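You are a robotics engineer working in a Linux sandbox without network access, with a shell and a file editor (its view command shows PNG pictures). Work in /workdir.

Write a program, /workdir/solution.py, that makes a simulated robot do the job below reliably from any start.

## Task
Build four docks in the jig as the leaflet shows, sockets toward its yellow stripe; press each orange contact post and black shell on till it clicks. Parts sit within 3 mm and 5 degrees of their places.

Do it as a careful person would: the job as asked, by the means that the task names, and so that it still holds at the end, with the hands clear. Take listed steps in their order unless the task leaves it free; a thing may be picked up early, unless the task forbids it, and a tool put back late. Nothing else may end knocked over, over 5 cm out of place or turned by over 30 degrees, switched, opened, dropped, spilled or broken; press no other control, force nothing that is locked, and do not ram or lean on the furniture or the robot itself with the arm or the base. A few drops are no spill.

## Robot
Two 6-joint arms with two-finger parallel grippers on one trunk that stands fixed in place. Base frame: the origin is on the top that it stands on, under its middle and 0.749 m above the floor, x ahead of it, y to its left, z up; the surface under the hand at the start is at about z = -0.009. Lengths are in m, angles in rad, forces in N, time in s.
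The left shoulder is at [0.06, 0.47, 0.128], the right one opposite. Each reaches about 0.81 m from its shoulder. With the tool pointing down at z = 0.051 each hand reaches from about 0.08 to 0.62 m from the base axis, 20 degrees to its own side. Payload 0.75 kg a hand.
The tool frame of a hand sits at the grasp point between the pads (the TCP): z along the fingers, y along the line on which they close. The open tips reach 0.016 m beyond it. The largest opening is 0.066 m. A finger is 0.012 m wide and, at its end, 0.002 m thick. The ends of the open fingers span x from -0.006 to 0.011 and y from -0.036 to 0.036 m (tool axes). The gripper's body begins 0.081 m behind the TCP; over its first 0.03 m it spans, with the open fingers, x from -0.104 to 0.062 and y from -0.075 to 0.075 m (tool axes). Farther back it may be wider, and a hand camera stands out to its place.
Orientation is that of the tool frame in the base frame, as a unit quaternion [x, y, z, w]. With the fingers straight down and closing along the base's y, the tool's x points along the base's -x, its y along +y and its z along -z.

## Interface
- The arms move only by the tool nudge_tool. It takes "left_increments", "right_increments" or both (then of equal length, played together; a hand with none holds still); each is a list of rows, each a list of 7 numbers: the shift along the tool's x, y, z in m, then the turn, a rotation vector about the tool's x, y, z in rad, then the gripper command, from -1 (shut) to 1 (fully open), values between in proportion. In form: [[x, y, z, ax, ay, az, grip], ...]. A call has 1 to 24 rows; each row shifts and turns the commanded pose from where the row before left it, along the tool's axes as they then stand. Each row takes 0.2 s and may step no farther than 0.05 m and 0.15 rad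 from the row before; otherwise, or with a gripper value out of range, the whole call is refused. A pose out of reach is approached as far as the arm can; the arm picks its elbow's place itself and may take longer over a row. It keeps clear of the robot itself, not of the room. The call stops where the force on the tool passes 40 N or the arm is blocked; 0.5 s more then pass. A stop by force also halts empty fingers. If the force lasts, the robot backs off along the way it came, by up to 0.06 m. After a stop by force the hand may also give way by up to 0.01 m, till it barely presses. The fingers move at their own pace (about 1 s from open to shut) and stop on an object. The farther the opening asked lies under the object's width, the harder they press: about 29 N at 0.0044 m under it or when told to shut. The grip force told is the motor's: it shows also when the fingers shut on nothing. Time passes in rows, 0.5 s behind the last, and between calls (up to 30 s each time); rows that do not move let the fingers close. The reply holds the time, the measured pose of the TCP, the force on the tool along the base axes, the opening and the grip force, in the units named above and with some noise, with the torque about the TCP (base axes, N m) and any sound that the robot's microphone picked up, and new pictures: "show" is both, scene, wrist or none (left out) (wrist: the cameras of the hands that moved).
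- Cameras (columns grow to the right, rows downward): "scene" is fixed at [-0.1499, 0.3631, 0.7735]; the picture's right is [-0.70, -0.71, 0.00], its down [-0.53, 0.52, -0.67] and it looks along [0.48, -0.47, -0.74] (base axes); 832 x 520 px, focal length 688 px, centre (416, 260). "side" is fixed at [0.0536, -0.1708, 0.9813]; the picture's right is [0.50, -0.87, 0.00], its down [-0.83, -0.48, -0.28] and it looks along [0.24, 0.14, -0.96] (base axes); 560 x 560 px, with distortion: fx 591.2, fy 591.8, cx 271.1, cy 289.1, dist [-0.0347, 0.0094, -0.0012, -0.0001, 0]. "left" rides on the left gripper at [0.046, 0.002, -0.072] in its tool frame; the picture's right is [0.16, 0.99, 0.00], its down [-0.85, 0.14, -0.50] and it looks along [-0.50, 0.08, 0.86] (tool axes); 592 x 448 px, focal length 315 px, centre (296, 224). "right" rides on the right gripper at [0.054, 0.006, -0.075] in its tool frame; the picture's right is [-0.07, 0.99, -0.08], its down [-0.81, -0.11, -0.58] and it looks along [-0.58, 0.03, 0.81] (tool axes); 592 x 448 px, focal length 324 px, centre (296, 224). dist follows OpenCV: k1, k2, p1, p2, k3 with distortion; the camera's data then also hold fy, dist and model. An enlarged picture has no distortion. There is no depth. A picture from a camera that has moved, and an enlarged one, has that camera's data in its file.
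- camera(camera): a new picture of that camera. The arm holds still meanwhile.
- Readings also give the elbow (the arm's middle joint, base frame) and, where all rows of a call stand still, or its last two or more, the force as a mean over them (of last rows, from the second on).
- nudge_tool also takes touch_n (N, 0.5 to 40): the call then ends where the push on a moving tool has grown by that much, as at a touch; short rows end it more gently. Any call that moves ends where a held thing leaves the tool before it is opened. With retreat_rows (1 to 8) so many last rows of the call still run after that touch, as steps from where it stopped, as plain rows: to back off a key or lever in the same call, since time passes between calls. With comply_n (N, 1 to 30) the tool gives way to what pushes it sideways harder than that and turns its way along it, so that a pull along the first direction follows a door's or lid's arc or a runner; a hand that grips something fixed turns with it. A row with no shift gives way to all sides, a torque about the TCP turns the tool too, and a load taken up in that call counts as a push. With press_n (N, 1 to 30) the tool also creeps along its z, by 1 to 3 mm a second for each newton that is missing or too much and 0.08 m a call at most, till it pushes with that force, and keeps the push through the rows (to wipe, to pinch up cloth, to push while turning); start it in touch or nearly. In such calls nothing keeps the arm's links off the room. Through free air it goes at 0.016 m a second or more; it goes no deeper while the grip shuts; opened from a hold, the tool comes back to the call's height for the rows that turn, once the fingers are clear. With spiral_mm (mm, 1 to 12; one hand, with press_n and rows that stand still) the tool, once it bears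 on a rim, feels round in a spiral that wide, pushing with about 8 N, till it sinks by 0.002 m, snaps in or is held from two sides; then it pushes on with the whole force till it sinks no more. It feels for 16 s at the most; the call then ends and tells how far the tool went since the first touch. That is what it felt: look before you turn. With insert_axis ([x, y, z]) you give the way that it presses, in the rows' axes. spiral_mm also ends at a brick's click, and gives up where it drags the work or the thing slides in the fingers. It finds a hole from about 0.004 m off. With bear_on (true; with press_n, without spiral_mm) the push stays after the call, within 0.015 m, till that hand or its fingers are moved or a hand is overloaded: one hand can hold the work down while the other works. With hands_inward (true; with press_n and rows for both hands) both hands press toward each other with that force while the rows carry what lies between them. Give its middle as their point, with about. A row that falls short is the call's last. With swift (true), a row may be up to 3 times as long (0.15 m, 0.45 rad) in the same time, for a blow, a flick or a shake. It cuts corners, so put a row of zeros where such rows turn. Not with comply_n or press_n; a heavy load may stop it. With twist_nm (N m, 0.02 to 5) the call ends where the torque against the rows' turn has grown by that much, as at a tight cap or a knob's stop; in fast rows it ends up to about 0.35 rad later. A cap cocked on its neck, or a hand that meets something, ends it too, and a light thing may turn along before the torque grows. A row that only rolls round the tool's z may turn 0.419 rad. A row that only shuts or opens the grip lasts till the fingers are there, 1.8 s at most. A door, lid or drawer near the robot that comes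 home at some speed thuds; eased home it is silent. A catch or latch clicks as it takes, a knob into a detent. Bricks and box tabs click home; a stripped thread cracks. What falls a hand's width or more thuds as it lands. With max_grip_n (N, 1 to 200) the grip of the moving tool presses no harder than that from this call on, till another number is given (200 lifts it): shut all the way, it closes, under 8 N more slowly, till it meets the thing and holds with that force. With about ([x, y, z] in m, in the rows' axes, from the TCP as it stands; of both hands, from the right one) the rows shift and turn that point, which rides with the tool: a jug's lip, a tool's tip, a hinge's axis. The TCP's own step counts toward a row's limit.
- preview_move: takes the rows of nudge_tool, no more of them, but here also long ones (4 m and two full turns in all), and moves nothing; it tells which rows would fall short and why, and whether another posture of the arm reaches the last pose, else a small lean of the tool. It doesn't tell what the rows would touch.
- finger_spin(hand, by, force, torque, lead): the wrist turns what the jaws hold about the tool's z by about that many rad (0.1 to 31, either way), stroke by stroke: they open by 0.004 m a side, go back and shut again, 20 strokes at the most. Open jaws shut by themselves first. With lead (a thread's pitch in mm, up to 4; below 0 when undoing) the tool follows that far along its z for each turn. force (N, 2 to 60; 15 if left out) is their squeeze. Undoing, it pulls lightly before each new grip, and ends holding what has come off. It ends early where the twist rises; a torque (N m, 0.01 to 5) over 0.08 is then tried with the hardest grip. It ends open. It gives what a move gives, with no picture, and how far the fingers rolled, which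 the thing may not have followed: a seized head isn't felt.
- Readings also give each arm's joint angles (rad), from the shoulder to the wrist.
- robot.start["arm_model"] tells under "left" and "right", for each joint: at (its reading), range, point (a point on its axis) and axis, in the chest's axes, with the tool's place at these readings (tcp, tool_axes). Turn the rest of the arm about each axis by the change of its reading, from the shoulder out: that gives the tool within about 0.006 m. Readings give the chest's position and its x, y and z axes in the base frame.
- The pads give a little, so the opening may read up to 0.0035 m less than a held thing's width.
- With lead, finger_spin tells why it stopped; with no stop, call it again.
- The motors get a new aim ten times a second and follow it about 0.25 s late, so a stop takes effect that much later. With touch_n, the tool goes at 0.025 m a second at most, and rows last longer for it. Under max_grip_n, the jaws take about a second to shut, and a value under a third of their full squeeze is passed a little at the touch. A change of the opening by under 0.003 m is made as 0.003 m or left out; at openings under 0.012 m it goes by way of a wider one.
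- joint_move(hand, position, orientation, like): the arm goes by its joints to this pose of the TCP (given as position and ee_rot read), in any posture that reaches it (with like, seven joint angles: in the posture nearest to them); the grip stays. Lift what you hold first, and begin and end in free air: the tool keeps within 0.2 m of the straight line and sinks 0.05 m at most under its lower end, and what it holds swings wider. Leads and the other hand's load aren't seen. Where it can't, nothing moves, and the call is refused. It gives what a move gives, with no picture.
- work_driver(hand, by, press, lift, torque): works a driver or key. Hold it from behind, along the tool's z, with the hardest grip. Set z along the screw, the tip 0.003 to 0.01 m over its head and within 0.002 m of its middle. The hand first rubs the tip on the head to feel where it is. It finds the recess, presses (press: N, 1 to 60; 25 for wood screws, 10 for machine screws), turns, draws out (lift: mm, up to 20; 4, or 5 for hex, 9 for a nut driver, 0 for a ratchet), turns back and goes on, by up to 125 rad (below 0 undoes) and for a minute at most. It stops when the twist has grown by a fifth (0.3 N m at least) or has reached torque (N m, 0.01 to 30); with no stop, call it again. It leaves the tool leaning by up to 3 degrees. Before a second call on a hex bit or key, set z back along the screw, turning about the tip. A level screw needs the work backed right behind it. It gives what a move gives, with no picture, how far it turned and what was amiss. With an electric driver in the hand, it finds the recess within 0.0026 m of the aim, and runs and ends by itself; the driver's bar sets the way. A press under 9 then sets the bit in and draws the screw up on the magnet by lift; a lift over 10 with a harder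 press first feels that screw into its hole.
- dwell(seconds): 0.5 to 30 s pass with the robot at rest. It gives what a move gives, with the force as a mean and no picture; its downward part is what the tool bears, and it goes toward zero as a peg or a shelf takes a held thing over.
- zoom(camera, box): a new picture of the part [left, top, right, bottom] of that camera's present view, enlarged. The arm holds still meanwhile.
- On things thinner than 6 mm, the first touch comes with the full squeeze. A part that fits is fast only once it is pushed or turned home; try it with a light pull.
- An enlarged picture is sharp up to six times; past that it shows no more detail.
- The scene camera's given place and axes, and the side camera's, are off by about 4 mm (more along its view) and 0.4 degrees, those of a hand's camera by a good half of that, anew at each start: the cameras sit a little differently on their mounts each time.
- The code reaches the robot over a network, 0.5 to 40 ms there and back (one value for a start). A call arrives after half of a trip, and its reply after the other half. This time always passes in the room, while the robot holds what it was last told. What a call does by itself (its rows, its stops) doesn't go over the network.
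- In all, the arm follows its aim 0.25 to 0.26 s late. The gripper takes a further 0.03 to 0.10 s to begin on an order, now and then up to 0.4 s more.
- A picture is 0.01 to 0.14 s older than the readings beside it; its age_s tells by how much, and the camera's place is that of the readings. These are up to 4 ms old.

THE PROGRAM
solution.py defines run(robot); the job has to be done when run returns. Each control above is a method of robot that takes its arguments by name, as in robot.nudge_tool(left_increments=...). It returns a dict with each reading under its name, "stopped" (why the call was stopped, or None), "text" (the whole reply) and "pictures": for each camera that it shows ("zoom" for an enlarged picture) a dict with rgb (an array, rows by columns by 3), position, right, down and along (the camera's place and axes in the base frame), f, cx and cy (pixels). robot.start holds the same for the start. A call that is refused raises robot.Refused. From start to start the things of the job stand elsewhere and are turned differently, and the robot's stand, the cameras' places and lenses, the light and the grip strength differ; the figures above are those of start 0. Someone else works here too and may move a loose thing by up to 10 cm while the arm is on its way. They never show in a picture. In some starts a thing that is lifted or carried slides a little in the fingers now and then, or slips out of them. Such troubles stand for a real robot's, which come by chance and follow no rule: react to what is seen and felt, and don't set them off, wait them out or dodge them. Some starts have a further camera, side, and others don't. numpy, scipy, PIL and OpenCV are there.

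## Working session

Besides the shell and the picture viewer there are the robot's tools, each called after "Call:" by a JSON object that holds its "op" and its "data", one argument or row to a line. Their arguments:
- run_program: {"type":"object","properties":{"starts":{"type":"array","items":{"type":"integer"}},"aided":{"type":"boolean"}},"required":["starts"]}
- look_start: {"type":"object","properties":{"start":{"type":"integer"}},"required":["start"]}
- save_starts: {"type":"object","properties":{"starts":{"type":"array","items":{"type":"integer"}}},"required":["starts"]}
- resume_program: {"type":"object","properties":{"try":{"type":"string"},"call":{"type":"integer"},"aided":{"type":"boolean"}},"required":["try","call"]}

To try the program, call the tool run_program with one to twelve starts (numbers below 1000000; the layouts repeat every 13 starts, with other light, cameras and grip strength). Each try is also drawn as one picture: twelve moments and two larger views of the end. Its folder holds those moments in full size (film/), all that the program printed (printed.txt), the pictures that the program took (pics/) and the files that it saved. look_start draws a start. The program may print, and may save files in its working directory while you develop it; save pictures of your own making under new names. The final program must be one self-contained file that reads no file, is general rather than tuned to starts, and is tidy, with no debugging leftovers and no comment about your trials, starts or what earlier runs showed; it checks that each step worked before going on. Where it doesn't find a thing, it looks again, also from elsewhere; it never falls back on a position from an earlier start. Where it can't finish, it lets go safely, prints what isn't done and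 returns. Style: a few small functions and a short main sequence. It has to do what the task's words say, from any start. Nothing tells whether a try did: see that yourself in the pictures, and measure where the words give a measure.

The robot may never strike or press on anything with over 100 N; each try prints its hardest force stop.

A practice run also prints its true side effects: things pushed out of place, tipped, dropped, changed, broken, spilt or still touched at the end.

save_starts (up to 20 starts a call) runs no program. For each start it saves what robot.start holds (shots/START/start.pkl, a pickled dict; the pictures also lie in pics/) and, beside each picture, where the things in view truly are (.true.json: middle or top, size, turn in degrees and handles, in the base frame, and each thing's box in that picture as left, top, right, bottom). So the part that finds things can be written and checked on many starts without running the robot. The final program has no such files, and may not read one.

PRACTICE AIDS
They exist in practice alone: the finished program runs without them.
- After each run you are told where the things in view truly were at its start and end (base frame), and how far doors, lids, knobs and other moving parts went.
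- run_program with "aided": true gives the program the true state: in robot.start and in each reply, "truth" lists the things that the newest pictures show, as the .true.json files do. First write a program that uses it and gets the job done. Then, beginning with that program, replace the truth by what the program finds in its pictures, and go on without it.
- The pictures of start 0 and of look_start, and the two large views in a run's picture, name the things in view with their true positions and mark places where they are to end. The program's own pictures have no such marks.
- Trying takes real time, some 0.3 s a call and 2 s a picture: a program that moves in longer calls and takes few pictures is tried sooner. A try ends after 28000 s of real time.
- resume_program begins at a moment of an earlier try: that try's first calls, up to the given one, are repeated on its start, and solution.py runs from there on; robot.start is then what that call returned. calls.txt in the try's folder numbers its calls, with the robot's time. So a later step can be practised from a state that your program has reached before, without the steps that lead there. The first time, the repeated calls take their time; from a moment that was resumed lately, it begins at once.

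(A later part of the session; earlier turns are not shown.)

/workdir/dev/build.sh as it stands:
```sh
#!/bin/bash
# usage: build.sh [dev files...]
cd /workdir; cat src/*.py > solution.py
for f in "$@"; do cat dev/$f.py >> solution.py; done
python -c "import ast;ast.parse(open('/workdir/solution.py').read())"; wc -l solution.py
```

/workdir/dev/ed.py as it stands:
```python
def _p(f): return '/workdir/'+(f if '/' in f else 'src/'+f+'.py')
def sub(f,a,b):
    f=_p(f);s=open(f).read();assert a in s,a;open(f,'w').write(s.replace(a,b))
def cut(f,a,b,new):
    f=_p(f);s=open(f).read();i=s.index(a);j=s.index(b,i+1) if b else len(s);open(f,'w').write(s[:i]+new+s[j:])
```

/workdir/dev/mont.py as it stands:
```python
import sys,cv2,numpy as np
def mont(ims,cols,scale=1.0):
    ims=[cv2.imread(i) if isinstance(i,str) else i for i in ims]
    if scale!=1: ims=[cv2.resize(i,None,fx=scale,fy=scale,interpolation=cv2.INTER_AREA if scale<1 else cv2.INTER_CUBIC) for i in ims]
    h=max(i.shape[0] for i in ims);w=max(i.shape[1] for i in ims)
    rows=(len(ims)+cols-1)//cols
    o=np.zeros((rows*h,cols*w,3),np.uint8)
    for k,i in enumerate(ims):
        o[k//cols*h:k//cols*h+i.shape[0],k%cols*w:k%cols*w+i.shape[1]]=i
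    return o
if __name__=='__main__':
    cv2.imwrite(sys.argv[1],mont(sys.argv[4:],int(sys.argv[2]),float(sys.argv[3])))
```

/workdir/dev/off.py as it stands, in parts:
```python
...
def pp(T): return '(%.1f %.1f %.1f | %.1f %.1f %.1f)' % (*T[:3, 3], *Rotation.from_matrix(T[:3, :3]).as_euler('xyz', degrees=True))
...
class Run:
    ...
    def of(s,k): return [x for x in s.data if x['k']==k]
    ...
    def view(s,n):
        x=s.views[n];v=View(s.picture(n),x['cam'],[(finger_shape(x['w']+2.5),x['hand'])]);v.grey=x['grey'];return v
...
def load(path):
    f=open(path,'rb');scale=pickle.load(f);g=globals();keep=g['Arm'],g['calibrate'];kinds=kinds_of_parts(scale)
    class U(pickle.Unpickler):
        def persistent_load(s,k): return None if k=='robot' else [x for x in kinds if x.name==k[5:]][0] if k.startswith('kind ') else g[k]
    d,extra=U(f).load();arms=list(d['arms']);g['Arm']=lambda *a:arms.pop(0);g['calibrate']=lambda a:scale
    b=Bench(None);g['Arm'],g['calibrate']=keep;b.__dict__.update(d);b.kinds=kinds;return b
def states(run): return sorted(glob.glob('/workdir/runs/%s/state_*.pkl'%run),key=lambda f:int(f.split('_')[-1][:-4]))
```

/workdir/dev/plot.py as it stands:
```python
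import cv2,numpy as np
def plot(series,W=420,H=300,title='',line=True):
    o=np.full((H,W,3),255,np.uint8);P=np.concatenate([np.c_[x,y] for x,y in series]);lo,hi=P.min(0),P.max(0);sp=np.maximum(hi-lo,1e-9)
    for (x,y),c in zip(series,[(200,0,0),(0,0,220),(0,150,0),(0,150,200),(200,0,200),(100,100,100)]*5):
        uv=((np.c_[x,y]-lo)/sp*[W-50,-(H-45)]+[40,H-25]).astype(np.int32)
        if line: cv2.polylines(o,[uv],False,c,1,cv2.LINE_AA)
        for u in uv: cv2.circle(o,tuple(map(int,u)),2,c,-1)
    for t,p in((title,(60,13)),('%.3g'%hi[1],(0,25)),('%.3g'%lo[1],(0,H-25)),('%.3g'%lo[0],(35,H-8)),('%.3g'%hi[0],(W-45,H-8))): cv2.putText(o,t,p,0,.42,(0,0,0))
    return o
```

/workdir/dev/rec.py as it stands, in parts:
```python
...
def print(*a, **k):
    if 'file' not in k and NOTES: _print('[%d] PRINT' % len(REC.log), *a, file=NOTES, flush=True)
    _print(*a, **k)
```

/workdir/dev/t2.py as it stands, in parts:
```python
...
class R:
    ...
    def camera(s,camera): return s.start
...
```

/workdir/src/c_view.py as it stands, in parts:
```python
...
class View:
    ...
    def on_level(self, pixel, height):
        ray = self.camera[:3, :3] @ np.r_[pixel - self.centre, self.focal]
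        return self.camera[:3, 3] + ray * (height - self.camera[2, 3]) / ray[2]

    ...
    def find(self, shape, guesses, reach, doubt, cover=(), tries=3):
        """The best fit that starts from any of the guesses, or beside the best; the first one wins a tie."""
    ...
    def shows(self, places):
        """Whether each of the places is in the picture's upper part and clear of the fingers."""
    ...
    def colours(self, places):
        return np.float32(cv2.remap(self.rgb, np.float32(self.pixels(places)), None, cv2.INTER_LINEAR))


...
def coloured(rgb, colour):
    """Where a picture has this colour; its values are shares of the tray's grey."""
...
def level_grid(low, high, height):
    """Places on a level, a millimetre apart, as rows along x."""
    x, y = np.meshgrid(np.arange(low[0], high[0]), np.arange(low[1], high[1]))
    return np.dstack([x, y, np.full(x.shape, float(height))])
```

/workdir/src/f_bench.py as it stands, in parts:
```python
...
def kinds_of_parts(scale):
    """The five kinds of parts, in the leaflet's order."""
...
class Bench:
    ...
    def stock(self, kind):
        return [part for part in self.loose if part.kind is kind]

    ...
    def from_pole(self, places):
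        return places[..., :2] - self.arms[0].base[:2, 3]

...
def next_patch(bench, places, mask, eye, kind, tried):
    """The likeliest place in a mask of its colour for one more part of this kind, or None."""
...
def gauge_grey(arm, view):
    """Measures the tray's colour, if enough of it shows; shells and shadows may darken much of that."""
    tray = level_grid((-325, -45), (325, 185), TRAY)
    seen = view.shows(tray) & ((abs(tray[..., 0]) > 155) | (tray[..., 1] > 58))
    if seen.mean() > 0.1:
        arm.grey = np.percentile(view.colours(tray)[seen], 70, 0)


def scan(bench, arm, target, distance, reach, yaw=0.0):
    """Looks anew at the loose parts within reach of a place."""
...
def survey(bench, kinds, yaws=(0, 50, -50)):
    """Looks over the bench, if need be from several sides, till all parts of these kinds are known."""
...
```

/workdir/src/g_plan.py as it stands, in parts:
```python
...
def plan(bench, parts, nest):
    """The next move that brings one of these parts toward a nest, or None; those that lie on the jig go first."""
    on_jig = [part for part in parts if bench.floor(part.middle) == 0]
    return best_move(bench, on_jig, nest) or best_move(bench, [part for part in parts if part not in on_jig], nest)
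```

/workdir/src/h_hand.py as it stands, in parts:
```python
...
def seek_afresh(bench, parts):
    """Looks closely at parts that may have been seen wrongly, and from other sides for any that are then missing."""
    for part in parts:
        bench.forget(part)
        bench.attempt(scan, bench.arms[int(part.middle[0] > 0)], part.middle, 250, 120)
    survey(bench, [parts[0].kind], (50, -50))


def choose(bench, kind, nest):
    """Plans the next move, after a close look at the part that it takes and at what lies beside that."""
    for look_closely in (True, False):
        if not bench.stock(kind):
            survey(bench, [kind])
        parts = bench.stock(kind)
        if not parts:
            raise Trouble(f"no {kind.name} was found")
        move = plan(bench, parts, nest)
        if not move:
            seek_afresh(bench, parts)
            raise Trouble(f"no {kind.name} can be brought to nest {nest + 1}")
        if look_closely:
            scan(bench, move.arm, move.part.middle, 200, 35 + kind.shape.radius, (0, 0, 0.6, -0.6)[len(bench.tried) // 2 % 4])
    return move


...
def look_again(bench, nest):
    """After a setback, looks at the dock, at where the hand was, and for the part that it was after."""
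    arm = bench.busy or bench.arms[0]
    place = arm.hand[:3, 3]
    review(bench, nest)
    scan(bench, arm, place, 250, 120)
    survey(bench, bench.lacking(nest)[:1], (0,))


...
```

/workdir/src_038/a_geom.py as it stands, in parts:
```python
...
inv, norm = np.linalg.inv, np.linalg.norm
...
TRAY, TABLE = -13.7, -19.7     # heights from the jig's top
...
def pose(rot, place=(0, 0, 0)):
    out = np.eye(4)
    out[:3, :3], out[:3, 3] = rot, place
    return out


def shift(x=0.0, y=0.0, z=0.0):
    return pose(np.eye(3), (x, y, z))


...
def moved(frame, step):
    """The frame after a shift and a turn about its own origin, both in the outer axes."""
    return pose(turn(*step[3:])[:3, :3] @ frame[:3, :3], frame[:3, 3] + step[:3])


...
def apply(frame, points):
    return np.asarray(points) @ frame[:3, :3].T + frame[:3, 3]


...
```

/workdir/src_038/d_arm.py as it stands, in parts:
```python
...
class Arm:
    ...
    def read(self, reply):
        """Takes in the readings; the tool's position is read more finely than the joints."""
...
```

```bash
cd /workdir/dev; cp ../src_038/g_plan.py ../src/g_plan.py; cat > e.py <<'EOF'
from ed import *
cut('h_hand','''        move = plan(bench, parts, nest)
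''','''        if look_closely:''','''        try:
            move = plan(bench, parts, nest)
        except Trouble:
            seek_afresh(bench, parts)
            raise
''')
EOF
python e.py; diff -r ../src_038 ../src
cat > z8.py <<'EOF'
# candidates from the colour masks: old grey against new grey, on recorded scans
exec(open('off.py').read())
import warnings,collections; warnings.filterwarnings('ignore')
C=collections.Counter();bad=[]
class A: pass
for f in sorted(glob.glob('/workdir/runs/%s/rec.pkl'%sys.argv[1])):
    d=os.path.dirname(f);r=Run(d);st=states(d.split('/')[-1]);ns=[int(s.split('_')[-1][:-4]) for s in st]
    G={m:{h:A() for h in('left','right')} for m in('old','new')}
    for m in G:
        for a in G[m].values(): a.grey=np.full(3,90.)
    first=min(x['n'] for x in r.of('identify'))-1
    for n,x in r.views.items():
        if n<first or r.log[n-1][0]!='camera': continue
        v=r.view(n);t=level_grid((-320,60),(320,180),TRAY);s=v.shows(t)
        if s.mean()>.1: G['old'][x['h']].grey=np.median(v.colours(t)[s],0)
        gauge_grey(G['new'][x['h']],v)
        b=load(st[max(0,np.searchsorted(ns,n)-1)]);true=b.loose;b.loose=[]
        target=v.on_level(np.array([296,88]),TRAY);reach=110
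        for kind in b.kinds:
            places=level_grid(target-reach-40,target+reach+40,TRAY+kind.patch[2]);col,sh=v.colours(places),v.shows(places)
            want=[p for p in true if p.kind is kind and abs(p.middle-target)[:2].max()<reach-kind.shape.radius and v.shows(p.corners).all()]
            for m in G:
                mask=coloured(col/G[m][x['h']].grey,kind.colour)&sh;tried=[];b.loose=[p for p in true if p.kind is not kind];got=[]
                while len(tried)<8 and (pl:=next_patch(b,places,mask,v.camera[:3,3],kind,tried)) is not None:
                    tried.append(pl);hit=[p for p in true if p.kind is kind and norm((apply(p.pose,kind.patch)-pl)[:2])<0.4*kind.shape.radius+3]
                    b.loose+=hit;got+=hit;C[kind.name,m,'other']+=not hit
                    for p in hit:
                        if p in want: C[kind.name,m,'err']+=norm((apply(p.pose,kind.patch)-pl)[:2])
                C[kind.name,m,'want']+=len(want);k=sum(p not in got for p in want);C[kind.name,m,'missed']+=k
                if k and kind.name=='shell': bad.append((r.name,n,m))
for k in ('plate','board','ring','post','shell'): print(k,*[(m,*[(w,round(C[k,m,w])) for w in('want','missed','other','err')]) for m in('old','new')])
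print(bad)
EOF
(timeout 550 python z8.py '028*' > /tmp/z8a.txt 2>&1 &) ; timeout 550 python z8.py '029*'; sleep 15; cat /tmp/z8a.txt
```

```text
diff -r ../src_038/c_view.py ../src/c_view.py
25a26,28
>     def frames(self, pixels):
>         return ((pixels > 3) & (pixels < self.size - 4)).all(1)
> 
32c35
<         seen = ((pixels > 3) & (pixels < self.size - 4)).all(1)
---
>         seen = self.frames(pixels)
diff -r ../src_038/f_bench.py ../src/f_bench.py
257c257,258
<     sure = score > 0.86 - 0.14 * view.shows(apply(found, shape.corners)).mean()
---
>     corners = apply(found, shape.corners)
>     sure = score > 0.72 + 0.14 * np.mean(~view.shows(corners)) + 0.3 * np.mean(~view.frames(view.pixels(corners)))
260a262,269
> def gauge_grey(arm, view):
>     """Measures the tray's colour, if enough of it shows; shells and shadows may darken much of that."""
>     tray = level_grid((-325, -45), (325, 185), TRAY)
>     seen = view.shows(tray) & ((abs(tray[..., 0]) > 155) | (tray[..., 1] > 58))
>     if seen.mean() > 0.1:
>         arm.grey = np.percentile(view.colours(tray)[seen], 70, 0)
> 
> 
265,267c274,275
<     view, tray = arm.look(), level_grid((-320, 60), (320, 180), TRAY)
<     if view.shows(tray).mean() > 0.1:
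<         arm.grey = np.median(view.colours(tray)[view.shows(tray)], 0)
---
>     view = arm.look()
>     gauge_grey(arm, view)
diff -r ../src_038/h_hand.py ../src/h_hand.py
82,83c82,83
<             tilt = 0.004 + 0.3 * norm(between(part.pose, flattened(part.pose)))
<             if not track(bench, arm.look(part.corners, 12), part, 8, tilt):
---
>             view, tilt = arm.look(part.corners, 12), 0.004 + 0.3 * norm(between(part.pose, flattened(part.pose)))
>             if not (track(bench, view, part, 8, tilt) or track(bench, view, part, 8, tilt + 0.06)):
261a262,269
> def seek_afresh(bench, parts):
>     """Looks closely at parts that may have been seen wrongly, and from other sides for any that are then missing."""
>     for part in parts:
>         bench.forget(part)
>         bench.attempt(scan, bench.arms[int(part.middle[0] > 0)], part.middle, 250, 120)
>     survey(bench, [parts[0].kind], (50, -50))
> 
> 
270c278,282
<         move = plan(bench, parts, nest)
---
>         try:
>             move = plan(bench, parts, nest)
>         except Trouble:
>             seek_afresh(bench, parts)
>             raise
plate ('old', ('want', 103), ('missed', 1), ('other', 53), ('err', 317)) ('new', ('want', 103), ('missed', 1), ('other', 46), ('err', 320))
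board ('old', ('want', 139), ('missed', 0), ('other', 14), ('err', 1002)) ('new', ('want', 139), ('missed', 0), ('other', 14), ('err', 1003))
ring ('old', ('want', 181), ('missed', 2), ('other', 4), ('err', 289)) ('new', ('want', 181), ('missed', 3), ('other', 6), ('err', 301))
post ('old', ('want', 186), ('missed', 0), ('other', 33), ('err', 496)) ('new', ('want', 186), ('missed', 0), ('other', 31), ('err', 487))
shell ('old', ('want', 85), ('missed', 5), ('other', 297), ('err', 290)) ('new', ('want', 85), ('missed', 0), ('other', 344), ('err', 297))
[('029/110', 117, 'old'), ('029/110', 393, 'old'), ('029/111', 317, 'old'), ('029/114', 111, 'old'), ('029/118', 309, 'old')]
plate ('old', ('want', 114), ('missed', 2), ('other', 45), ('err', 307)) ('new', ('want', 114), ('missed', 2), ('other', 45), ('err', 315))
board ('old', ('want', 137), ('missed', 0), ('other', 15), ('err', 1003)) ('new', ('want', 137), ('missed', 0), ('other', 16), ('err', 1005))
ring ('old', ('want', 180), ('missed', 4), ('other', 10), ('err', 267)) ('new', ('want', 180), ('missed', 4), ('other', 10), ('err', 289))
post ('old', ('want', 177), ('missed', 0), ('other', 33), ('err', 447)) ('new', ('want', 177), ('missed', 0), ('other', 31), ('err', 446))
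shell ('old', ('want', 80), ('missed', 2), ('other', 307), ('err', 245)) ('new', ('want', 80), ('missed', 0), ('other', 372), ('err', 269))
[('028/105', 326, 'old'), ('028/107', 563, 'old')]
```

```bash
cd /workdir/dev; cat > e.py <<'EOF'
from ed import *
sub('h_hand','''    scan(bench, arm, place, 250, 120)
    survey(bench, bench.lacking''','''    if norm(bench.from_pole(place)) > 140:
        scan(bench, arm, place, 250, 120)
    survey(bench, bench.lacking''')
EOF
python e.py
cat > mr5.py <<'EOF'
_set_up = set_up
def set_up(robot):
    b = _set_up(robot)
    for p in b.stock(b.kinds[4]):
        p.pose = shift(*p.pose[:2, 3] + (-20, -15), 23) @ pose(Rotation.from_euler('xyz', (160, -14, 177), degrees=True).as_matrix())
    return b
EOF
./build.sh rec mr5
cat > z9.py <<'EOF'
exec(open('off.py').read())
import warnings; warnings.filterwarnings('ignore')
rng=np.random.default_rng(0);fp=[]
for pat in ('028*','029*','035*','037*'):
  for f in sorted(glob.glob('/workdir/runs/%s/rec.pkl'%pat)):
    r=Run(os.path.dirname(f));K={k.name:k for k in kinds_of_parts(r.scale)}
    for x in r.of('track'):
        if x['kind'] not in K or x['args'][1] or x['args'][0][0]!=8: continue
        if x['res'][1]<=.68:
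            v=r.view(x['n']);v.camera=x['cam'];G=[moved(x['guess'],np.r_[0,0,z,0,0,0]) for z in (0,-3.5,3.5)];t=x['args'][0][1]+.06
            T,s=v.find(K[x['kind']].shape,G,8,(5,5,5,t,t,.15),[(K[k].shape,p) for k,p in x['parts'] if k in K],2);print(r.name,x['n'],x['kind'],round(x['res'][1],2),round(s,2),pp(T))
EOF
python z9.py
```

```text
1816 solution.py
028/104 1000 plate 0.13 0.14 (-292.8 139.6 -9.5 | 0.6 4.2 18.1)
029/113 420 ring 0.36 0.36 (-67.1 86.7 -11.0 | 1.9 0.7 -0.2)
029/116 321 plate 0.11 0.13 (-290.2 16.1 -15.9 | 2.4 -2.3 -41.6)
035/103 371 plate 0.16 0.16 (-298.4 30.0 -17.5 | 4.3 -0.8 -42.2)
035/114 368 shell 0.37 0.39 (297.7 10.4 -13.2 | -1.9 -0.3 -174.5)
035/209 243 ring 0.29 0.3 (-108.7 87.3 -9.4 | 4.2 2.5 -4.1)
035/33 972 plate 0.2 0.21 (-287.0 172.2 -19.2 | 1.0 3.0 0.9)
035/36 1278 ring 0.26 0.31 (-110.4 77.9 -7.9 | 3.1 1.9 0.8)
037/101 326 shell 0.35 0.35 (288.7 -10.0 -15.8 | -0.1 1.9 -177.6)
037/114 868 ring 0.4 0.4 (-61.0 87.7 -21.0 | 1.4 -1.4 -3.7)
```

Call:
{"op": "run_program", "data": {
  "starts": [302,104]
}}

```text
start 302: the program ran to its end; ended at 2828 s after 1216 calls; force stops 0; side effects: none; picture: runs/040_start302/film.png
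truly, at the start (base frame, m): base plate middle [0.3, 0.172, 0.009], turned -120.0 degrees; circuit board middle [0.414, 0.047, 0.012], turned -101.0 degrees; ring weight middle [0.342, 0.102, 0.004], turned -10.0 degrees; base plate middle [0.348, 0.355, 0.004], turned 6.0 degrees; circuit board middle [0.401, -0.021, 0.012], turned -101.0 degrees; ring weight middle [0.348, 0.065, 0.008], turned -101.0 degrees; base plate middle [0.38, 0.178, 0.009], turned -137.0 degrees; circuit board middle [0.389, -0.089, 0.012], turned -101.0 degrees; ring weight middle [0.34, 0.022, 0.008], turned -101.0 degrees; base plate middle [0.443, 0.231, 0.009], turned 75.0 degrees; circuit board middle [0.376, -0.157, 0.012], turned -101.0 degrees; ring weight middle [0.347, -0.008, 0.004], turned 37.0 degrees; contact post middle [0.307, -0.057, 0.016], turned -113.0 degrees; dock shell middle [0.218, -0.231, 0.021], turned 3.0 degrees; contact post middle [0.325, -0.17, 0.004], turned -128.0 degrees; dock shell middle [0.197, -0.32, 0.021], turned -61.0 degrees
truly, at the end (base frame, m): base plate middle [0.262, 0.078, 0.023], turned -101.0 degrees; circuit board middle [0.262, 0.077, 0.024], turned -101.0 degrees; ring weight middle [0.272, 0.075, 0.024], turned -32.0 degrees; base plate middle [0.223, -0.13, 0.023], turned -101.0 degrees; circuit board middle [0.25, 0.007, 0.024], turned -101.0 degrees; ring weight middle [0.259, 0.005, 0.024], turned -151.0 degrees; base plate middle [0.236, -0.061, 0.023], turned -101.0 degrees; circuit board middle [0.224, -0.13, 0.024], turned -100.0 degrees; ring weight middle [0.247, -0.063, 0.024], turned -69.0 degrees; circuit board middle [0.237, -0.061, 0.024], turned -100.0 degrees; ring weight middle [0.233, -0.132, 0.024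], turned 126.0 degrees; contact post middle [0.253, 0.079, 0.038], turned -100.0 degrees; dock shell middle [0.262, 0.078, 0.037], turned -101.0 degrees; contact post middle [0.214, -0.128, 0.038], turned -101.0 degrees; dock shell middle [0.223, -0.13, 0.037], turned -101.0 degrees; contact post middle [0.228, -0.06, 0.038], turned 80.0 degrees
Setback: no shell can be brought to nest 1.
Dock 1 is done.
Dock 2 is done.
Dock 3 is done.
Dock 4 is done.
calls 1216 real 3154 in robot 2635 cpu 520 MB [279, 253]

start 104: the program ran to its end; ended at 2875 s after 1312 calls; force stops 0; side effects: none; picture: runs/040_start104/film.png
truly, at the start (base frame, m): base plate middle [0.25, 0.165, 0.006], turned -108.0 degrees; circuit board middle [0.41, 0.063, 0.008], turned -83.0 degrees; ring weight middle [0.33, 0.122, 0.0], turned -154.0 degrees; base plate middle [0.276, 0.243, 0.006], turned -29.0 degrees; circuit board middle [0.418, -0.005, 0.008], turned -83.0 degrees; ring weight middle [0.342, 0.061, 0.004], turned -83.0 degrees; base plate middle [0.354, 0.167, 0.006], turned -109.0 degrees; circuit board middle [0.426, -0.073, 0.008], turned -83.0 degrees; ring weight middle [0.333, 0.029, 0.0], turned -47.0 degrees; base plate middle [0.369, 0.239, 0.006], turned -66.0 degrees; circuit board middle [0.435, -0.141, 0.008], turned -83.0 degrees; ring weight middle [0.355, -0.009, 0.0], turned -35.0 degrees; contact post middle [0.354, -0.09, 0.013], turned 96.0 degrees; dock shell middle [0.315, -0.267, 0.017], turned -49.0 degrees; contact post middle [0.38, -0.126, 0.001], turned 176.0 degrees; dock shell middle [0.302, -0.343, 0.017], turned 90.0 degrees
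truly, at the end (base frame, m): base plate middle [0.257, 0.047, 0.019], turned -83.0 degrees; circuit board middle [0.266, -0.022, 0.02], turned -83.0 degrees; base plate middle [0.282, -0.162, 0.019], turned -83.0 degrees; circuit board middle [0.274, -0.092, 0.02], turned -82.0 degrees; ring weight middle [0.276, -0.021, 0.02], turned -85.0 degrees; base plate middle [0.274, -0.093, 0.019], turned -83.0 degrees; circuit board middle [0.283, -0.163, 0.02], turned -83.0 degrees; ring weight middle [0.284, -0.091, 0.02], turned -15.0 degrees; base plate middle [0.266, -0.023, 0.019], turned -83.0 degrees; circuit board middle [0.258, 0.047, 0.02], turned -84.0 degrees; ring weight middle [0.292, -0.161, 0.02], turned 53.0 degrees; contact post middle [0.249, 0.046, 0.035], turned 97.0 degrees; dock shell middle [0.266, -0.023, 0.034], turned -82.0 degrees; contact post middle [0.257, -0.023, 0.035], turned 97.0 degrees; dock shell middle [0.257, 0.047, 0.034], turned -83.0 degrees; contact post middle [0.265, -0.093, 0.035], turned 99.0 degrees
Setback: no shell can be brought to nest 1.
Setback: a plate was not gripped.
Setback: the fingers did not get round a post.
Dock 1 is done.
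Dock 2 is done.
Dock 3 is done.
Dock 4 is done.
calls 1312 real 3230 in robot 2752 cpu 479 MB [298, 271]
```

```bash
cd /workdir/dev; ./build.sh; cp -r ../src ../src_041; md5sum ../solution.py; grep -n "open(\|pickle\|DEV\|truth" ../solution.py; awk 'length>130' ../solution.py
```

```text
1651 solution.py
da64343c0b3d7f8b793b38c1a2c270be  ../solution.py
```

Call:
{"op": "run_program", "data": {
  "starts": [400,401,402,403,404,405,406,407,408,409]
}}

```text
start 400: the program ran to its end; ended at 3020 s after 1337 calls; force stops 0; side effects: none; picture: runs/041_start400/film.png
truly, at the start (base frame, m): base plate middle [0.226, 0.179, 0.01], turned -29.0 degrees; circuit board middle [0.374, 0.11, 0.012], turned 119.0 degrees; ring weight middle [0.335, 0.148, 0.005], turned 173.0 degrees; base plate middle [0.253, 0.27, 0.01], turned -72.0 degrees; circuit board middle [0.393, 0.042, 0.012], turned -72.0 degrees; ring weight middle [0.305, 0.116, 0.005], turned -95.0 degrees; base plate middle [0.306, 0.207, 0.01], turned 127.0 degrees; circuit board middle [0.403, -0.025, 0.012], turned -81.0 degrees; ring weight middle [0.323, 0.061, 0.008], turned -81.0 degrees; base plate middle [0.36, 0.313, 0.012], turned 120.0 degrees; circuit board middle [0.413, -0.091, 0.012], turned -81.0 degrees; ring weight middle [0.34, 0.034, 0.005], turned 109.0 degrees; contact post middle [0.342, -0.207, 0.005], turned -128.0 degrees; dock shell middle [0.275, -0.209, 0.021], turned -31.0 degrees; contact post middle [0.327, -0.002, 0.005], turned -137.0 degrees; dock shell middle [0.29, -0.299, 0.021], turned 103.0 degrees
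truly, at the end (base frame, m): base plate middle [0.232, 0.087, 0.023], turned -81.0 degrees; circuit board middle [0.233, 0.088, 0.024], turned -81.0 degrees; ring weight middle [0.243, 0.089, 0.024], turned 165.0 degrees; base plate middle [0.264, -0.118, 0.023], turned -81.0 degrees; circuit board middle [0.254, -0.05, 0.024], turned -81.0 degrees; ring weight middle [0.252, 0.02, 0.024], turned -57.0 degrees; base plate middle [0.253, -0.05, 0.023], turned -81.0 degrees; circuit board middle [0.243, 0.018, 0.024], turned -81.0 degrees; ring weight middle [0.263, -0.049, 0.024], turned -80.0 degrees; base plate middle [0.243, 0.019, 0.023], turned -81.0 degrees; circuit board middle [0.265, -0.118, 0.024], turned -81.0 degrees; ring weight middle [0.273, -0.116, 0.024], turned 78.0 degrees; contact post middle [0.256, -0.12, 0.038], turned -81.0 degrees; dock shell middle [0.243, 0.019, 0.037], turned -82.0 degrees; contact post middle [0.234, 0.017, 0.038], turned -81.0 degrees; dock shell middle [0.232, 0.087, 0.037], turned -81.0 degrees
Setback: the fingers did not get round a ring.
Dock 1 is done.
Dock 2 is done.
Dock 3 is done.
Dock 4 is done.

start 401: the program ran to its end; ended at 2542 s after 1170 calls; force stops 0; side effects: none; picture: runs/041_start401/film.png
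truly, at the start (base frame, m): base plate middle [0.276, 0.203, 0.011], turned -118.0 degrees; circuit board middle [0.405, 0.093, 0.013], turned -93.0 degrees; ring weight middle [0.348, 0.132, 0.005], turned 168.0 degrees; base plate middle [0.272, 0.28, 0.011], turned -96.0 degrees; circuit board middle [0.401, 0.025, 0.013], turned -93.0 degrees; ring weight middle [0.338, 0.103, 0.009], turned -93.0 degrees; base plate middle [0.365, 0.2, 0.011], turned 143.0 degrees; circuit board middle [0.397, -0.053, 0.013], turned 114.0 degrees; ring weight middle [0.335, 0.059, 0.009], turned -93.0 degrees; base plate middle [0.412, 0.274, 0.011], turned 170.0 degrees; circuit board middle [0.393, -0.113, 0.013], turned -93.0 degrees; ring weight middle [0.332, 0.015, 0.009], turned -93.0 degrees; contact post middle [0.161, -0.191, 0.0], turned -20.0 degrees; dock shell middle [0.248, -0.226, 0.022], turned 48.0 degrees; contact post middle [0.309, -0.079, 0.018], turned -100.0 degrees; dock shell middle [0.22, -0.3, 0.022], turned 111.0 degrees
truly, at the end (base frame, m): base plate middle [0.25, 0.105, 0.025], turned -93.0 degrees; circuit board middle [0.25, 0.105, 0.025], turned -93.0 degrees; ring weight middle [0.26, 0.104, 0.026], turned -134.0 degrees; base plate middle [0.238, -0.107, 0.025], turned -93.0 degrees; circuit board middle [0.248, 0.035, 0.025], turned -94.0 degrees; ring weight middle [0.252, -0.037, 0.026], turned -94.0 degrees; base plate middle [0.242, -0.036, 0.025], turned -93.0 degrees; circuit board middle [0.238, -0.107, 0.025], turned -93.0 degrees; ring weight middle [0.257, 0.034, 0.026], turned -94.0 degrees; base plate middle [0.247, 0.034, 0.025], turned -93.0 degrees; circuit board middle [0.243, -0.035, 0.025], turned -93.0 degrees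; ring weight middle [0.247, -0.107, 0.026], turned -69.0 degrees; contact post middle [0.239, 0.035, 0.04], turned 87.0 degrees; dock shell middle [0.25, 0.105, 0.039], turned -93.0 degrees; contact post middle [0.241, 0.106, 0.04], turned -92.0 degrees; dock shell middle [0.238, -0.107, 0.039], turned -93.0 degrees
Dock 1 is done.
Dock 2 is done.
Dock 3 is done.
Dock 4 is done.

start 402: the program ran to its end; ended at 2667 s after 1188 calls; force stops 0; side effects: none; picture: runs/041_start402/film.png
truly, at the start (base frame, m): base plate middle [0.186, 0.202, 0.015], turned 104.0 degrees; circuit board middle [0.366, 0.128, 0.018], turned -77.0 degrees; ring weight middle [0.286, 0.163, 0.013], turned -77.0 degrees; base plate middle [0.185, 0.285, 0.015], turned -119.0 degrees; circuit board middle [0.381, 0.059, 0.018], turned -77.0 degrees; ring weight middle [0.302, 0.134, 0.009], turned 129.0 degrees; base plate middle [0.316, 0.229, 0.015], turned -100.0 degrees; circuit board middle [0.397, -0.011, 0.018], turned -77.0 degrees; ring weight middle [0.315, 0.087, 0.009], turned -109.0 degrees; base plate middle [0.32, 0.332, 0.015], turned 33.0 degrees; circuit board middle [0.412, -0.08, 0.018], turned -77.0 degrees; ring weight middle [0.316, 0.03, 0.013], turned -77.0 degrees; contact post middle [0.312, -0.03, 0.01], turned -165.0 degrees; dock shell middle [0.281, -0.224, 0.027], turned -61.0 degrees; contact post middle [0.389, -0.147, 0.01], turned -29.0 degrees; dock shell middle [0.285, -0.31, 0.027], turned 96.0 degrees
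truly, at the end (base frame, m): base plate middle [0.24, -0.047, 0.029], turned -77.0 degrees; circuit board middle [0.209, 0.095, 0.03], turned -77.0 degrees; ring weight middle [0.236, 0.027, 0.03], turned -81.0 degrees; base plate middle [0.257, -0.118, 0.029], turned -77.0 degrees; circuit board middle [0.226, 0.024, 0.03], turned -78.0 degrees; ring weight middle [0.219, 0.098, 0.03], turned 80.0 degrees; base plate middle [0.208, 0.096, 0.029], turned -77.0 degrees; circuit board middle [0.241, -0.047, 0.03], turned -77.0 degrees; ring weight middle [0.251, -0.044, 0.03], turned -167.0 degrees; base plate middle [0.225, 0.024, 0.029], turned -77.0 degrees; circuit board middle [0.258, -0.119, 0.03], turned -77.0 degrees; ring weight middle [0.268, -0.116, 0.03], turned -55.0 degrees; contact post middle [0.216, 0.022, 0.045], turned -77.0 degrees; dock shell middle [0.257, -0.118, 0.044], turned -77.0 degrees; contact post middle [0.232, -0.049, 0.045], turned 103.0 degrees; dock shell middle [0.208, 0.096, 0.044], turned -78.0 degrees
Setback: the left arm stopped: stopped in row 12 (left hand): the held thing left the tool; the commanded pose is now the measured one.
Dock 1 is done.
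Dock 2 is done.
Dock 3 is done.
Dock 4 is done.

start 403: the program ran to its end; ended at 2676 s after 1198 calls; force stops 0; side effects: none; picture: runs/041_start403/film.png
truly, at the start (base frame, m): base plate middle [0.25, 0.165, 0.006], turned -108.0 degrees; circuit board middle [0.41, 0.063, 0.008], turned -83.0 degrees; ring weight middle [0.33, 0.122, 0.0], turned -154.0 degrees; base plate middle [0.276, 0.243, 0.006], turned -29.0 degrees; circuit board middle [0.418, -0.005, 0.008], turned -83.0 degrees; ring weight middle [0.342, 0.061, 0.004], turned -83.0 degrees; base plate middle [0.354, 0.167, 0.006], turned -109.0 degrees; circuit board middle [0.426, -0.073, 0.008], turned -83.0 degrees; ring weight middle [0.333, 0.029, 0.0], turned -47.0 degrees; base plate middle [0.369, 0.239, 0.006], turned -66.0 degrees; circuit board middle [0.435, -0.141, 0.008], turned -83.0 degrees; ring weight middle [0.355, -0.009, 0.0], turned -35.0 degrees; contact post middle [0.354, -0.09, 0.013], turned 96.0 degrees; dock shell middle [0.315, -0.267, 0.017], turned -49.0 degrees; contact post middle [0.38, -0.126, 0.001], turned 176.0 degrees; dock shell middle [0.302, -0.343, 0.017], turned 90.0 degrees
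truly, at the end (base frame, m): base plate middle [0.257, 0.047, 0.019], turned -83.0 degrees; circuit board middle [0.258, 0.047, 0.02], turned -82.0 degrees; ring weight middle [0.267, 0.048, 0.02], turned -96.0 degrees; base plate middle [0.283, -0.162, 0.019], turned -83.0 degrees; circuit board middle [0.267, -0.022, 0.02], turned -82.0 degrees; ring weight middle [0.277, -0.021, 0.02], turned -77.0 degrees; base plate middle [0.274, -0.093, 0.019], turned -83.0 degrees; circuit board middle [0.274, -0.092, 0.02], turned -83.0 degrees; ring weight middle [0.284, -0.091, 0.02], turned -14.0 degrees; base plate middle [0.266, -0.023, 0.019], turned -83.0 degrees; ring weight middle [0.292, -0.161, 0.02], turned 58.0 degrees; contact post middle [0.248, 0.045, 0.035], turned 98.0 degrees; dock shell middle [0.266, -0.023, 0.034], turned -82.0 degrees; contact post middle [0.258, -0.024, 0.035], turned 98.0 degrees; dock shell middle [0.257, 0.047, 0.034], turned -83.0 degrees; contact post middle [0.265, -0.093, 0.035], turned 97.0 degrees
Dock 1 is done.
Dock 2 is done.
Dock 3 is done.
Dock 4 is done.

start 404: the program ran to its end; ended at 2886 s after 1326 calls; force stops 0; side effects: none; picture: runs/041_start404/film.png
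truly, at the start (base frame, m): base plate middle [0.248, 0.194, 0.013], turned -99.0 degrees; circuit board middle [0.399, 0.103, 0.015], turned -87.0 degrees; ring weight middle [0.33, 0.149, 0.011], turned -87.0 degrees; base plate middle [0.253, 0.291, 0.013], turned 132.0 degrees; circuit board middle [0.403, 0.035, 0.015], turned -87.0 degrees; ring weight middle [0.332, 0.105, 0.011], turned -87.0 degrees; base plate middle [0.366, 0.195, 0.013], turned -152.0 degrees; circuit board middle [0.401, -0.031, 0.015], turned -122.0 degrees; ring weight middle [0.348, 0.049, 0.007], turned -50.0 degrees; base plate middle [0.395, 0.271, 0.013], turned 147.0 degrees; circuit board middle [0.41, -0.101, 0.015], turned -87.0 degrees; ring weight middle [0.337, 0.019, 0.011], turned -87.0 degrees; contact post middle [0.324, -0.011, 0.008], turned -97.0 degrees; dock shell middle [0.266, -0.223, 0.024], turned 81.0 degrees; contact post middle [0.354, -0.059, 0.02], turned 86.0 degrees; dock shell middle [0.276, -0.308, 0.024], turned -113.0 degrees
truly, at the end (base frame, m): base plate middle [0.246, 0.097, 0.026], turned -87.0 degrees; circuit board middle [0.246, 0.097, 0.027], turned -86.0 degrees; ring weight middle [0.262, 0.029, 0.027], turned -87.0 degrees; base plate middle [0.254, -0.041, 0.026], turned -87.0 degrees; circuit board middle [0.252, 0.028, 0.027], turned -87.0 degrees; ring weight middle [0.257, 0.098, 0.027], turned -89.0 degrees; base plate middle [0.257, -0.112, 0.026], turned -87.0 degrees; circuit board middle [0.254, -0.041, 0.027], turned -88.0 degrees; ring weight middle [0.265, -0.04, 0.027], turned -26.0 degrees; base plate middle [0.251, 0.029, 0.026], turned -87.0 degrees; circuit board middle [0.258, -0.112, 0.027], turned -87.0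 degrees; ring weight middle [0.267, -0.111, 0.027], turned -58.0 degrees; contact post middle [0.243, 0.028, 0.041], turned -87.0 degrees; dock shell middle [0.246, 0.097, 0.04], turned -88.0 degrees; contact post middle [0.237, 0.096, 0.041], turned 94.0 degrees; dock shell middle [0.251, 0.029, 0.04], turned -87.0 degrees
Setback: a plate is not where it was.
Setback: a board was not gripped.
Dock 1 is done.
Dock 2 is done.
Dock 3 is done.
Dock 4 is done.

start 405: the program ran to its end; ended at 2435 s after 1131 calls; force stops 0; side effects: none; picture: runs/041_start405/film.png
truly, at the start (base frame, m): base plate middle [0.288, 0.128, 0.012], turned -174.0 degrees; circuit board middle [0.423, 0.042, 0.014], turned -84.0 degrees; ring weight middle [0.342, 0.093, 0.009], turned 4.0 degrees; base plate middle [0.266, 0.221, 0.012], turned 64.0 degrees; circuit board middle [0.43, -0.025, 0.014], turned -84.0 degrees; ring weight middle [0.351, 0.058, 0.006], turned 129.0 degrees; base plate middle [0.369, 0.146, 0.012], turned -59.0 degrees; circuit board middle [0.438, -0.092, 0.014], turned -84.0 degrees; ring weight middle [0.361, -0.002, 0.01], turned -84.0 degrees; base plate middle [0.395, 0.221, 0.012], turned -16.0 degrees; circuit board middle [0.445, -0.159, 0.014], turned -84.0 degrees; ring weight middle [0.366, -0.045, 0.01], turned -84.0 degrees; contact post middle [0.353, -0.083, 0.007], turned -174.0 degrees; dock shell middle [0.334, -0.285, 0.023], turned -101.0 degrees; contact post middle [0.364, -0.137, 0.018], turned 91.0 degrees; dock shell middle [0.3, -0.358, 0.023], turned -57.0 degrees
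truly, at the end (base frame, m): base plate middle [0.294, -0.178, 0.025], turned -84.0 degrees; circuit board middle [0.272, 0.03, 0.026], turned -83.0 degrees; ring weight middle [0.29, -0.039, 0.026], turned 25.0 degrees; base plate middle [0.279, -0.04, 0.025], turned -84.0 degrees; circuit board middle [0.281, -0.04, 0.026], turned -84.0 degrees; ring weight middle [0.282, 0.031, 0.026], turned -168.0 degrees; base plate middle [0.272, 0.029, 0.025], turned -84.0 degrees; circuit board middle [0.288, -0.109, 0.026], turned -83.0 degrees; ring weight middle [0.297, -0.108, 0.026], turned -62.0 degrees; base plate middle [0.288, -0.109, 0.025], turned -84.0 degrees; circuit board middle [0.295, -0.178, 0.026], turned -84.0 degrees; ring weight middle [0.304, -0.177, 0.026], turned -82.0 degrees; contact post middle [0.272, -0.041, 0.04], turned -84.0 degrees; dock shell middle [0.294, -0.178, 0.039], turned -84.0 degrees; contact post middle [0.263, 0.029, 0.04], turned 97.0 degrees; dock shell middle [0.279, -0.04, 0.039], turned -84.0 degrees
Dock 1 is done.
Dock 2 is done.
Dock 3 is done.
Dock 4 is done.

start 406: the program ran to its end; ended at 2729 s after 1169 calls; force stops 0; side effects: none; picture: runs/041_start406/film.png
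truly, at the start (base frame, m): base plate middle [0.3, 0.172, 0.009], turned -120.0 degrees; circuit board middle [0.414, 0.047, 0.012], turned -101.0 degrees; ring weight middle [0.342, 0.102, 0.004], turned -10.0 degrees; base plate middle [0.349, 0.355, 0.004], turned 6.0 degrees; circuit board middle [0.401, -0.021, 0.012], turned -101.0 degrees; ring weight middle [0.348, 0.065, 0.008], turned -101.0 degrees; base plate middle [0.38, 0.178, 0.009], turned -137.0 degrees; circuit board middle [0.389, -0.089, 0.012], turned -101.0 degrees; ring weight middle [0.34, 0.021, 0.008], turned -101.0 degrees; base plate middle [0.443, 0.231, 0.009], turned 75.0 degrees; circuit board middle [0.376, -0.157, 0.012], turned -101.0 degrees; ring weight middle [0.347, -0.008, 0.004], turned 37.0 degrees; contact post middle [0.307, -0.057, 0.016], turned -113.0 degrees; dock shell middle [0.218, -0.231, 0.021], turned 3.0 degrees; contact post middle [0.325, -0.17, 0.004], turned -128.0 degrees; dock shell middle [0.197, -0.32, 0.021], turned -61.0 degrees
truly, at the end (base frame, m): base plate middle [0.262, 0.078, 0.023], turned -101.0 degrees; circuit board middle [0.262, 0.078, 0.024], turned -100.0 degrees; ring weight middle [0.272, 0.076, 0.024], turned -34.0 degrees; base plate middle [0.236, -0.061, 0.023], turned -100.0 degrees; circuit board middle [0.251, 0.009, 0.024], turned -100.0 degrees; ring weight middle [0.261, 0.006, 0.024], turned -101.0 degrees; base plate middle [0.223, -0.13, 0.023], turned -101.0 degrees; circuit board middle [0.237, -0.062, 0.024], turned -100.0 degrees; ring weight middle [0.246, -0.064, 0.024], turned -68.0 degrees; base plate middle [0.25, 0.009, 0.023], turned -101.0 degrees; circuit board middle [0.224, -0.13, 0.024],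 turned -101.0 degrees; ring weight middle [0.233, -0.132, 0.024], turned 126.0 degrees; contact post middle [0.253, 0.079, 0.038], turned -99.0 degrees; dock shell middle [0.262, 0.078, 0.037], turned -101.0 degrees; contact post middle [0.214, -0.128, 0.038], turned -101.0 degrees; dock shell middle [0.223, -0.13, 0.037], turned -101.0 degrees
Dock 1 is done.
Dock 2 is done.
Dock 3 is done.
Dock 4 is done.

start 407: the program ran to its end; ended at 2273 s after 1027 calls; force stops 0; side effects: none; picture: runs/041_start407/film.png
truly, at the start (base frame, m): base plate middle [0.266, 0.182, 0.009], turned 6.0 degrees; circuit board middle [0.376, 0.04, 0.012], turned -105.0 degrees; ring weight middle [0.323, 0.104, 0.007], turned -105.0 degrees; base plate middle [0.285, 0.253, 0.009], turned -117.0 degrees; circuit board middle [0.359, -0.026, 0.012], turned -105.0 degrees; ring weight middle [0.328, 0.07, 0.004], turned -77.0 degrees; base plate middle [0.364, 0.136, 0.009], turned -107.0 degrees; circuit board middle [0.342, -0.092, 0.012], turned -105.0 degrees; ring weight middle [0.301, 0.02, 0.007], turned -105.0 degrees; base plate middle [0.374, 0.226, 0.009], turned -130.0 degrees; circuit board middle [0.325, -0.159, 0.012], turned -105.0 degrees; ring weight middle [0.291, -0.022, 0.007], turned -105.0 degrees; contact post middle [0.284, -0.054, 0.016], turned -88.0 degrees; dock shell middle [0.153, -0.242, 0.02], turned 58.0 degrees; contact post middle [0.272, -0.095, 0.016], turned 67.0 degrees; dock shell middle [0.113, -0.31, 0.02], turned 158.0 degrees
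truly, at the end (base frame, m): base plate middle [0.192, -0.055, 0.023], turned -105.0 degrees; circuit board middle [0.228, 0.08, 0.023], turned -103.0 degrees; ring weight middle [0.22, 0.011, 0.024], turned -93.0 degrees; base plate middle [0.21, 0.013, 0.023], turned -105.0 degrees; circuit board middle [0.177, -0.123, 0.023], turned -105.0 degrees; ring weight middle [0.237, 0.078, 0.024], turned -135.0 degrees; base plate middle [0.228, 0.081, 0.023], turned -105.0 degrees; circuit board middle [0.211, 0.013, 0.023], turned -105.0 degrees; ring weight middle [0.202, -0.057, 0.024], turned -103.0 degrees; base plate middle [0.176, -0.123, 0.023], turned -105.0 degrees; circuit board middle [0.193, -0.055, 0.023], turned -104.0 degrees; ring weight middle [0.186, -0.125, 0.024], turned -103.0 degrees; contact post middle [0.219, 0.083, 0.038], turned -103.0 degrees; dock shell middle [0.228, 0.081, 0.037], turned -105.0 degrees; contact post middle [0.184, -0.053, 0.038], turned 75.0 degrees; dock shell middle [0.21, 0.013, 0.037], turned -105.0 degrees
Setback: a plate is not where it was.
Dock 1 is done.
Dock 2 is done.
Dock 3 is done.
Dock 4 is done.

start 408: the program ran to its end; ended at 2671 s after 1229 calls; force stops 0; side effects: none; picture: runs/041_start408/film.png
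truly, at the start (base frame, m): base plate middle [0.269, 0.197, 0.012], turned -88.0 degrees; circuit board middle [0.416, 0.105, 0.015], turned -83.0 degrees; ring weight middle [0.355, 0.141, 0.006], turned 121.0 degrees; base plate middle [0.253, 0.277, 0.012], turned -112.0 degrees; circuit board middle [0.426, 0.034, 0.015], turned -83.0 degrees; ring weight middle [0.332, 0.12, 0.006], turned 108.0 degrees; base plate middle [0.38, 0.203, 0.012], turned -134.0 degrees; circuit board middle [0.435, -0.037, 0.015], turned -83.0 degrees; ring weight middle [0.352, 0.057, 0.01], turned -83.0 degrees; base plate middle [0.331, 0.3, 0.012], turned -57.0 degrees; circuit board middle [0.444, -0.108, 0.015], turned -83.0 degrees; ring weight middle [0.357, 0.011, 0.01], turned -83.0 degrees; contact post middle [0.383, -0.021, 0.007], turned 8.0 degrees; dock shell middle [0.304, -0.254, 0.024], turned 85.0 degrees; contact post middle [0.405, -0.155, 0.007], turned -154.0 degrees; dock shell middle [0.37, -0.319, 0.024], turned -119.0 degrees
truly, at the end (base frame, m): base plate middle [0.256, 0.087, 0.026], turned -83.0 degrees; circuit board middle [0.256, 0.086, 0.027], turned -82.0 degrees; ring weight middle [0.276, 0.015, 0.027], turned 156.0 degrees; base plate middle [0.285, -0.132, 0.026], turned -83.0 degrees; circuit board middle [0.266, 0.013, 0.027], turned -83.0 degrees; ring weight middle [0.286, -0.058, 0.027], turned -151.0 degrees; base plate middle [0.275, -0.06, 0.026], turned -83.0 degrees; circuit board middle [0.276, -0.059, 0.027], turned -83.0 degrees; ring weight middle [0.267, 0.087, 0.027], turned -55.0 degrees; base plate middle [0.265, 0.013, 0.026], turned -83.0 degrees; circuit board middle [0.287, -0.131, 0.027], turned -83.0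 degrees; ring weight middle [0.297, -0.131, 0.027], turned -60.0 degrees; contact post middle [0.256, 0.012, 0.042], turned 98.0 degrees; dock shell middle [0.256, 0.087, 0.041], turned -83.0 degrees; contact post middle [0.267, -0.06, 0.042], turned 97.0 degrees; dock shell middle [0.265, 0.013, 0.041], turned -83.0 degrees
Dock 1 is done.
Dock 2 is done.
Dock 3 is done.
Dock 4 is done.

start 409: the program ran to its end; ended at 3584 s after 1443 calls; force stops 1, the hardest at 40 N; side effects: none; picture: runs/041_start409/film.png
truly, at the start (base frame, m): base plate middle [0.188, 0.191, 0.013], turned -148.0 degrees; circuit board middle [0.316, 0.045, 0.015], turned -97.0 degrees; ring weight middle [0.268, 0.092, 0.007], turned -16.0 degrees; base plate middle [0.209, 0.252, 0.013], turned -109.0 degrees; circuit board middle [0.308, -0.021, 0.015], turned -97.0 degrees; ring weight middle [0.239, 0.039, 0.007], turned -140.0 degrees; base plate middle [0.268, 0.154, 0.013], turned -6.0 degrees; circuit board middle [0.301, -0.087, 0.015], turned -97.0 degrees; ring weight middle [0.246, -0.19, 0.007], turned -175.0 degrees; base plate middle [0.335, 0.225, 0.013], turned 40.0 degrees; circuit board middle [0.293, -0.153, 0.015], turned -97.0 degrees; ring weight middle [0.231, -0.014, 0.007], turned 176.0 degrees; contact post middle [0.258, -0.067, 0.008], turned 141.0 degrees; dock shell middle [0.133, -0.259, 0.023], turned -93.0 degrees; contact post middle [0.197, -0.204, 0.008], turned 132.0 degrees; dock shell middle [0.178, -0.336, 0.023], turned -15.0 degrees
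truly, at the end (base frame, m): base plate middle [0.168, 0.065, 0.026], turned -97.0 degrees; circuit board middle [0.169, 0.065, 0.026], turned -97.0 degrees; ring weight middle [0.177, 0.064, 0.027], turned 15.0 degrees; base plate middle [0.151, -0.071, 0.026], turned -97.0 degrees; circuit board middle [0.145, -0.139, 0.026], turned -97.0 degrees; ring weight middle [0.169, -0.004, 0.027], turned 131.0 degrees; base plate middle [0.144, -0.139, 0.026], turned -97.0 degrees; circuit board middle [0.153, -0.071, 0.026], turned -97.0 degrees; ring weight middle [0.154, -0.14, 0.027], turned -173.0 degrees; base plate middle [0.159, -0.003, 0.026], turned -97.0 degrees; circuit board middle [0.16, -0.003, 0.026], turned -97.0 degrees; ring weight middle [0.162, -0.072, 0.027], turned -154.0 degrees; contact post middle [0.16, 0.066, 0.041], turned 83.0 degrees; dock shell middle [0.144, -0.139, 0.039], turned -97.0 degrees; contact post middle [0.144, -0.07, 0.041], turned -96.0 degrees; dock shell middle [0.168, 0.065, 0.039], turned -97.0 degrees
Setback: the right arm stopped: stopped in row 2 (right hand): the force on the tool passed its limit at 40 N (the readings are from after the stop); the commanded pose is now the measured one.
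Dock 1 is done.
Dock 2 is done.
Dock 3 is done.
Dock 4 is done.
```

```bash
cd /workdir/dev; ls ../runs/041_start400/ ../runs/041_start400/film; python - <<'EOF'
import cv2,glob
print(cv2.imread('../runs/041_start400/film.png').shape,[cv2.imread(f).shape for f in sorted(glob.glob('../runs/041_start400/film/*.png'))[-3:]])
EOF
```

```text
../runs/041_start400/:
calls.txt
film
film.png
pics
printed.txt
solution.py

../runs/041_start400/film:
00_0s.png
01_59s.png
02_146s.png
03_248s.png
04_400s.png
05_777s.png
06_960s.png
07_1318s.png
08_1626s.png
09_2007s.png
10_2745s.png
11_3020s.png
(1000, 1280, 3) [(400, 640, 3), (400, 640, 3), (400, 640, 3)]
```

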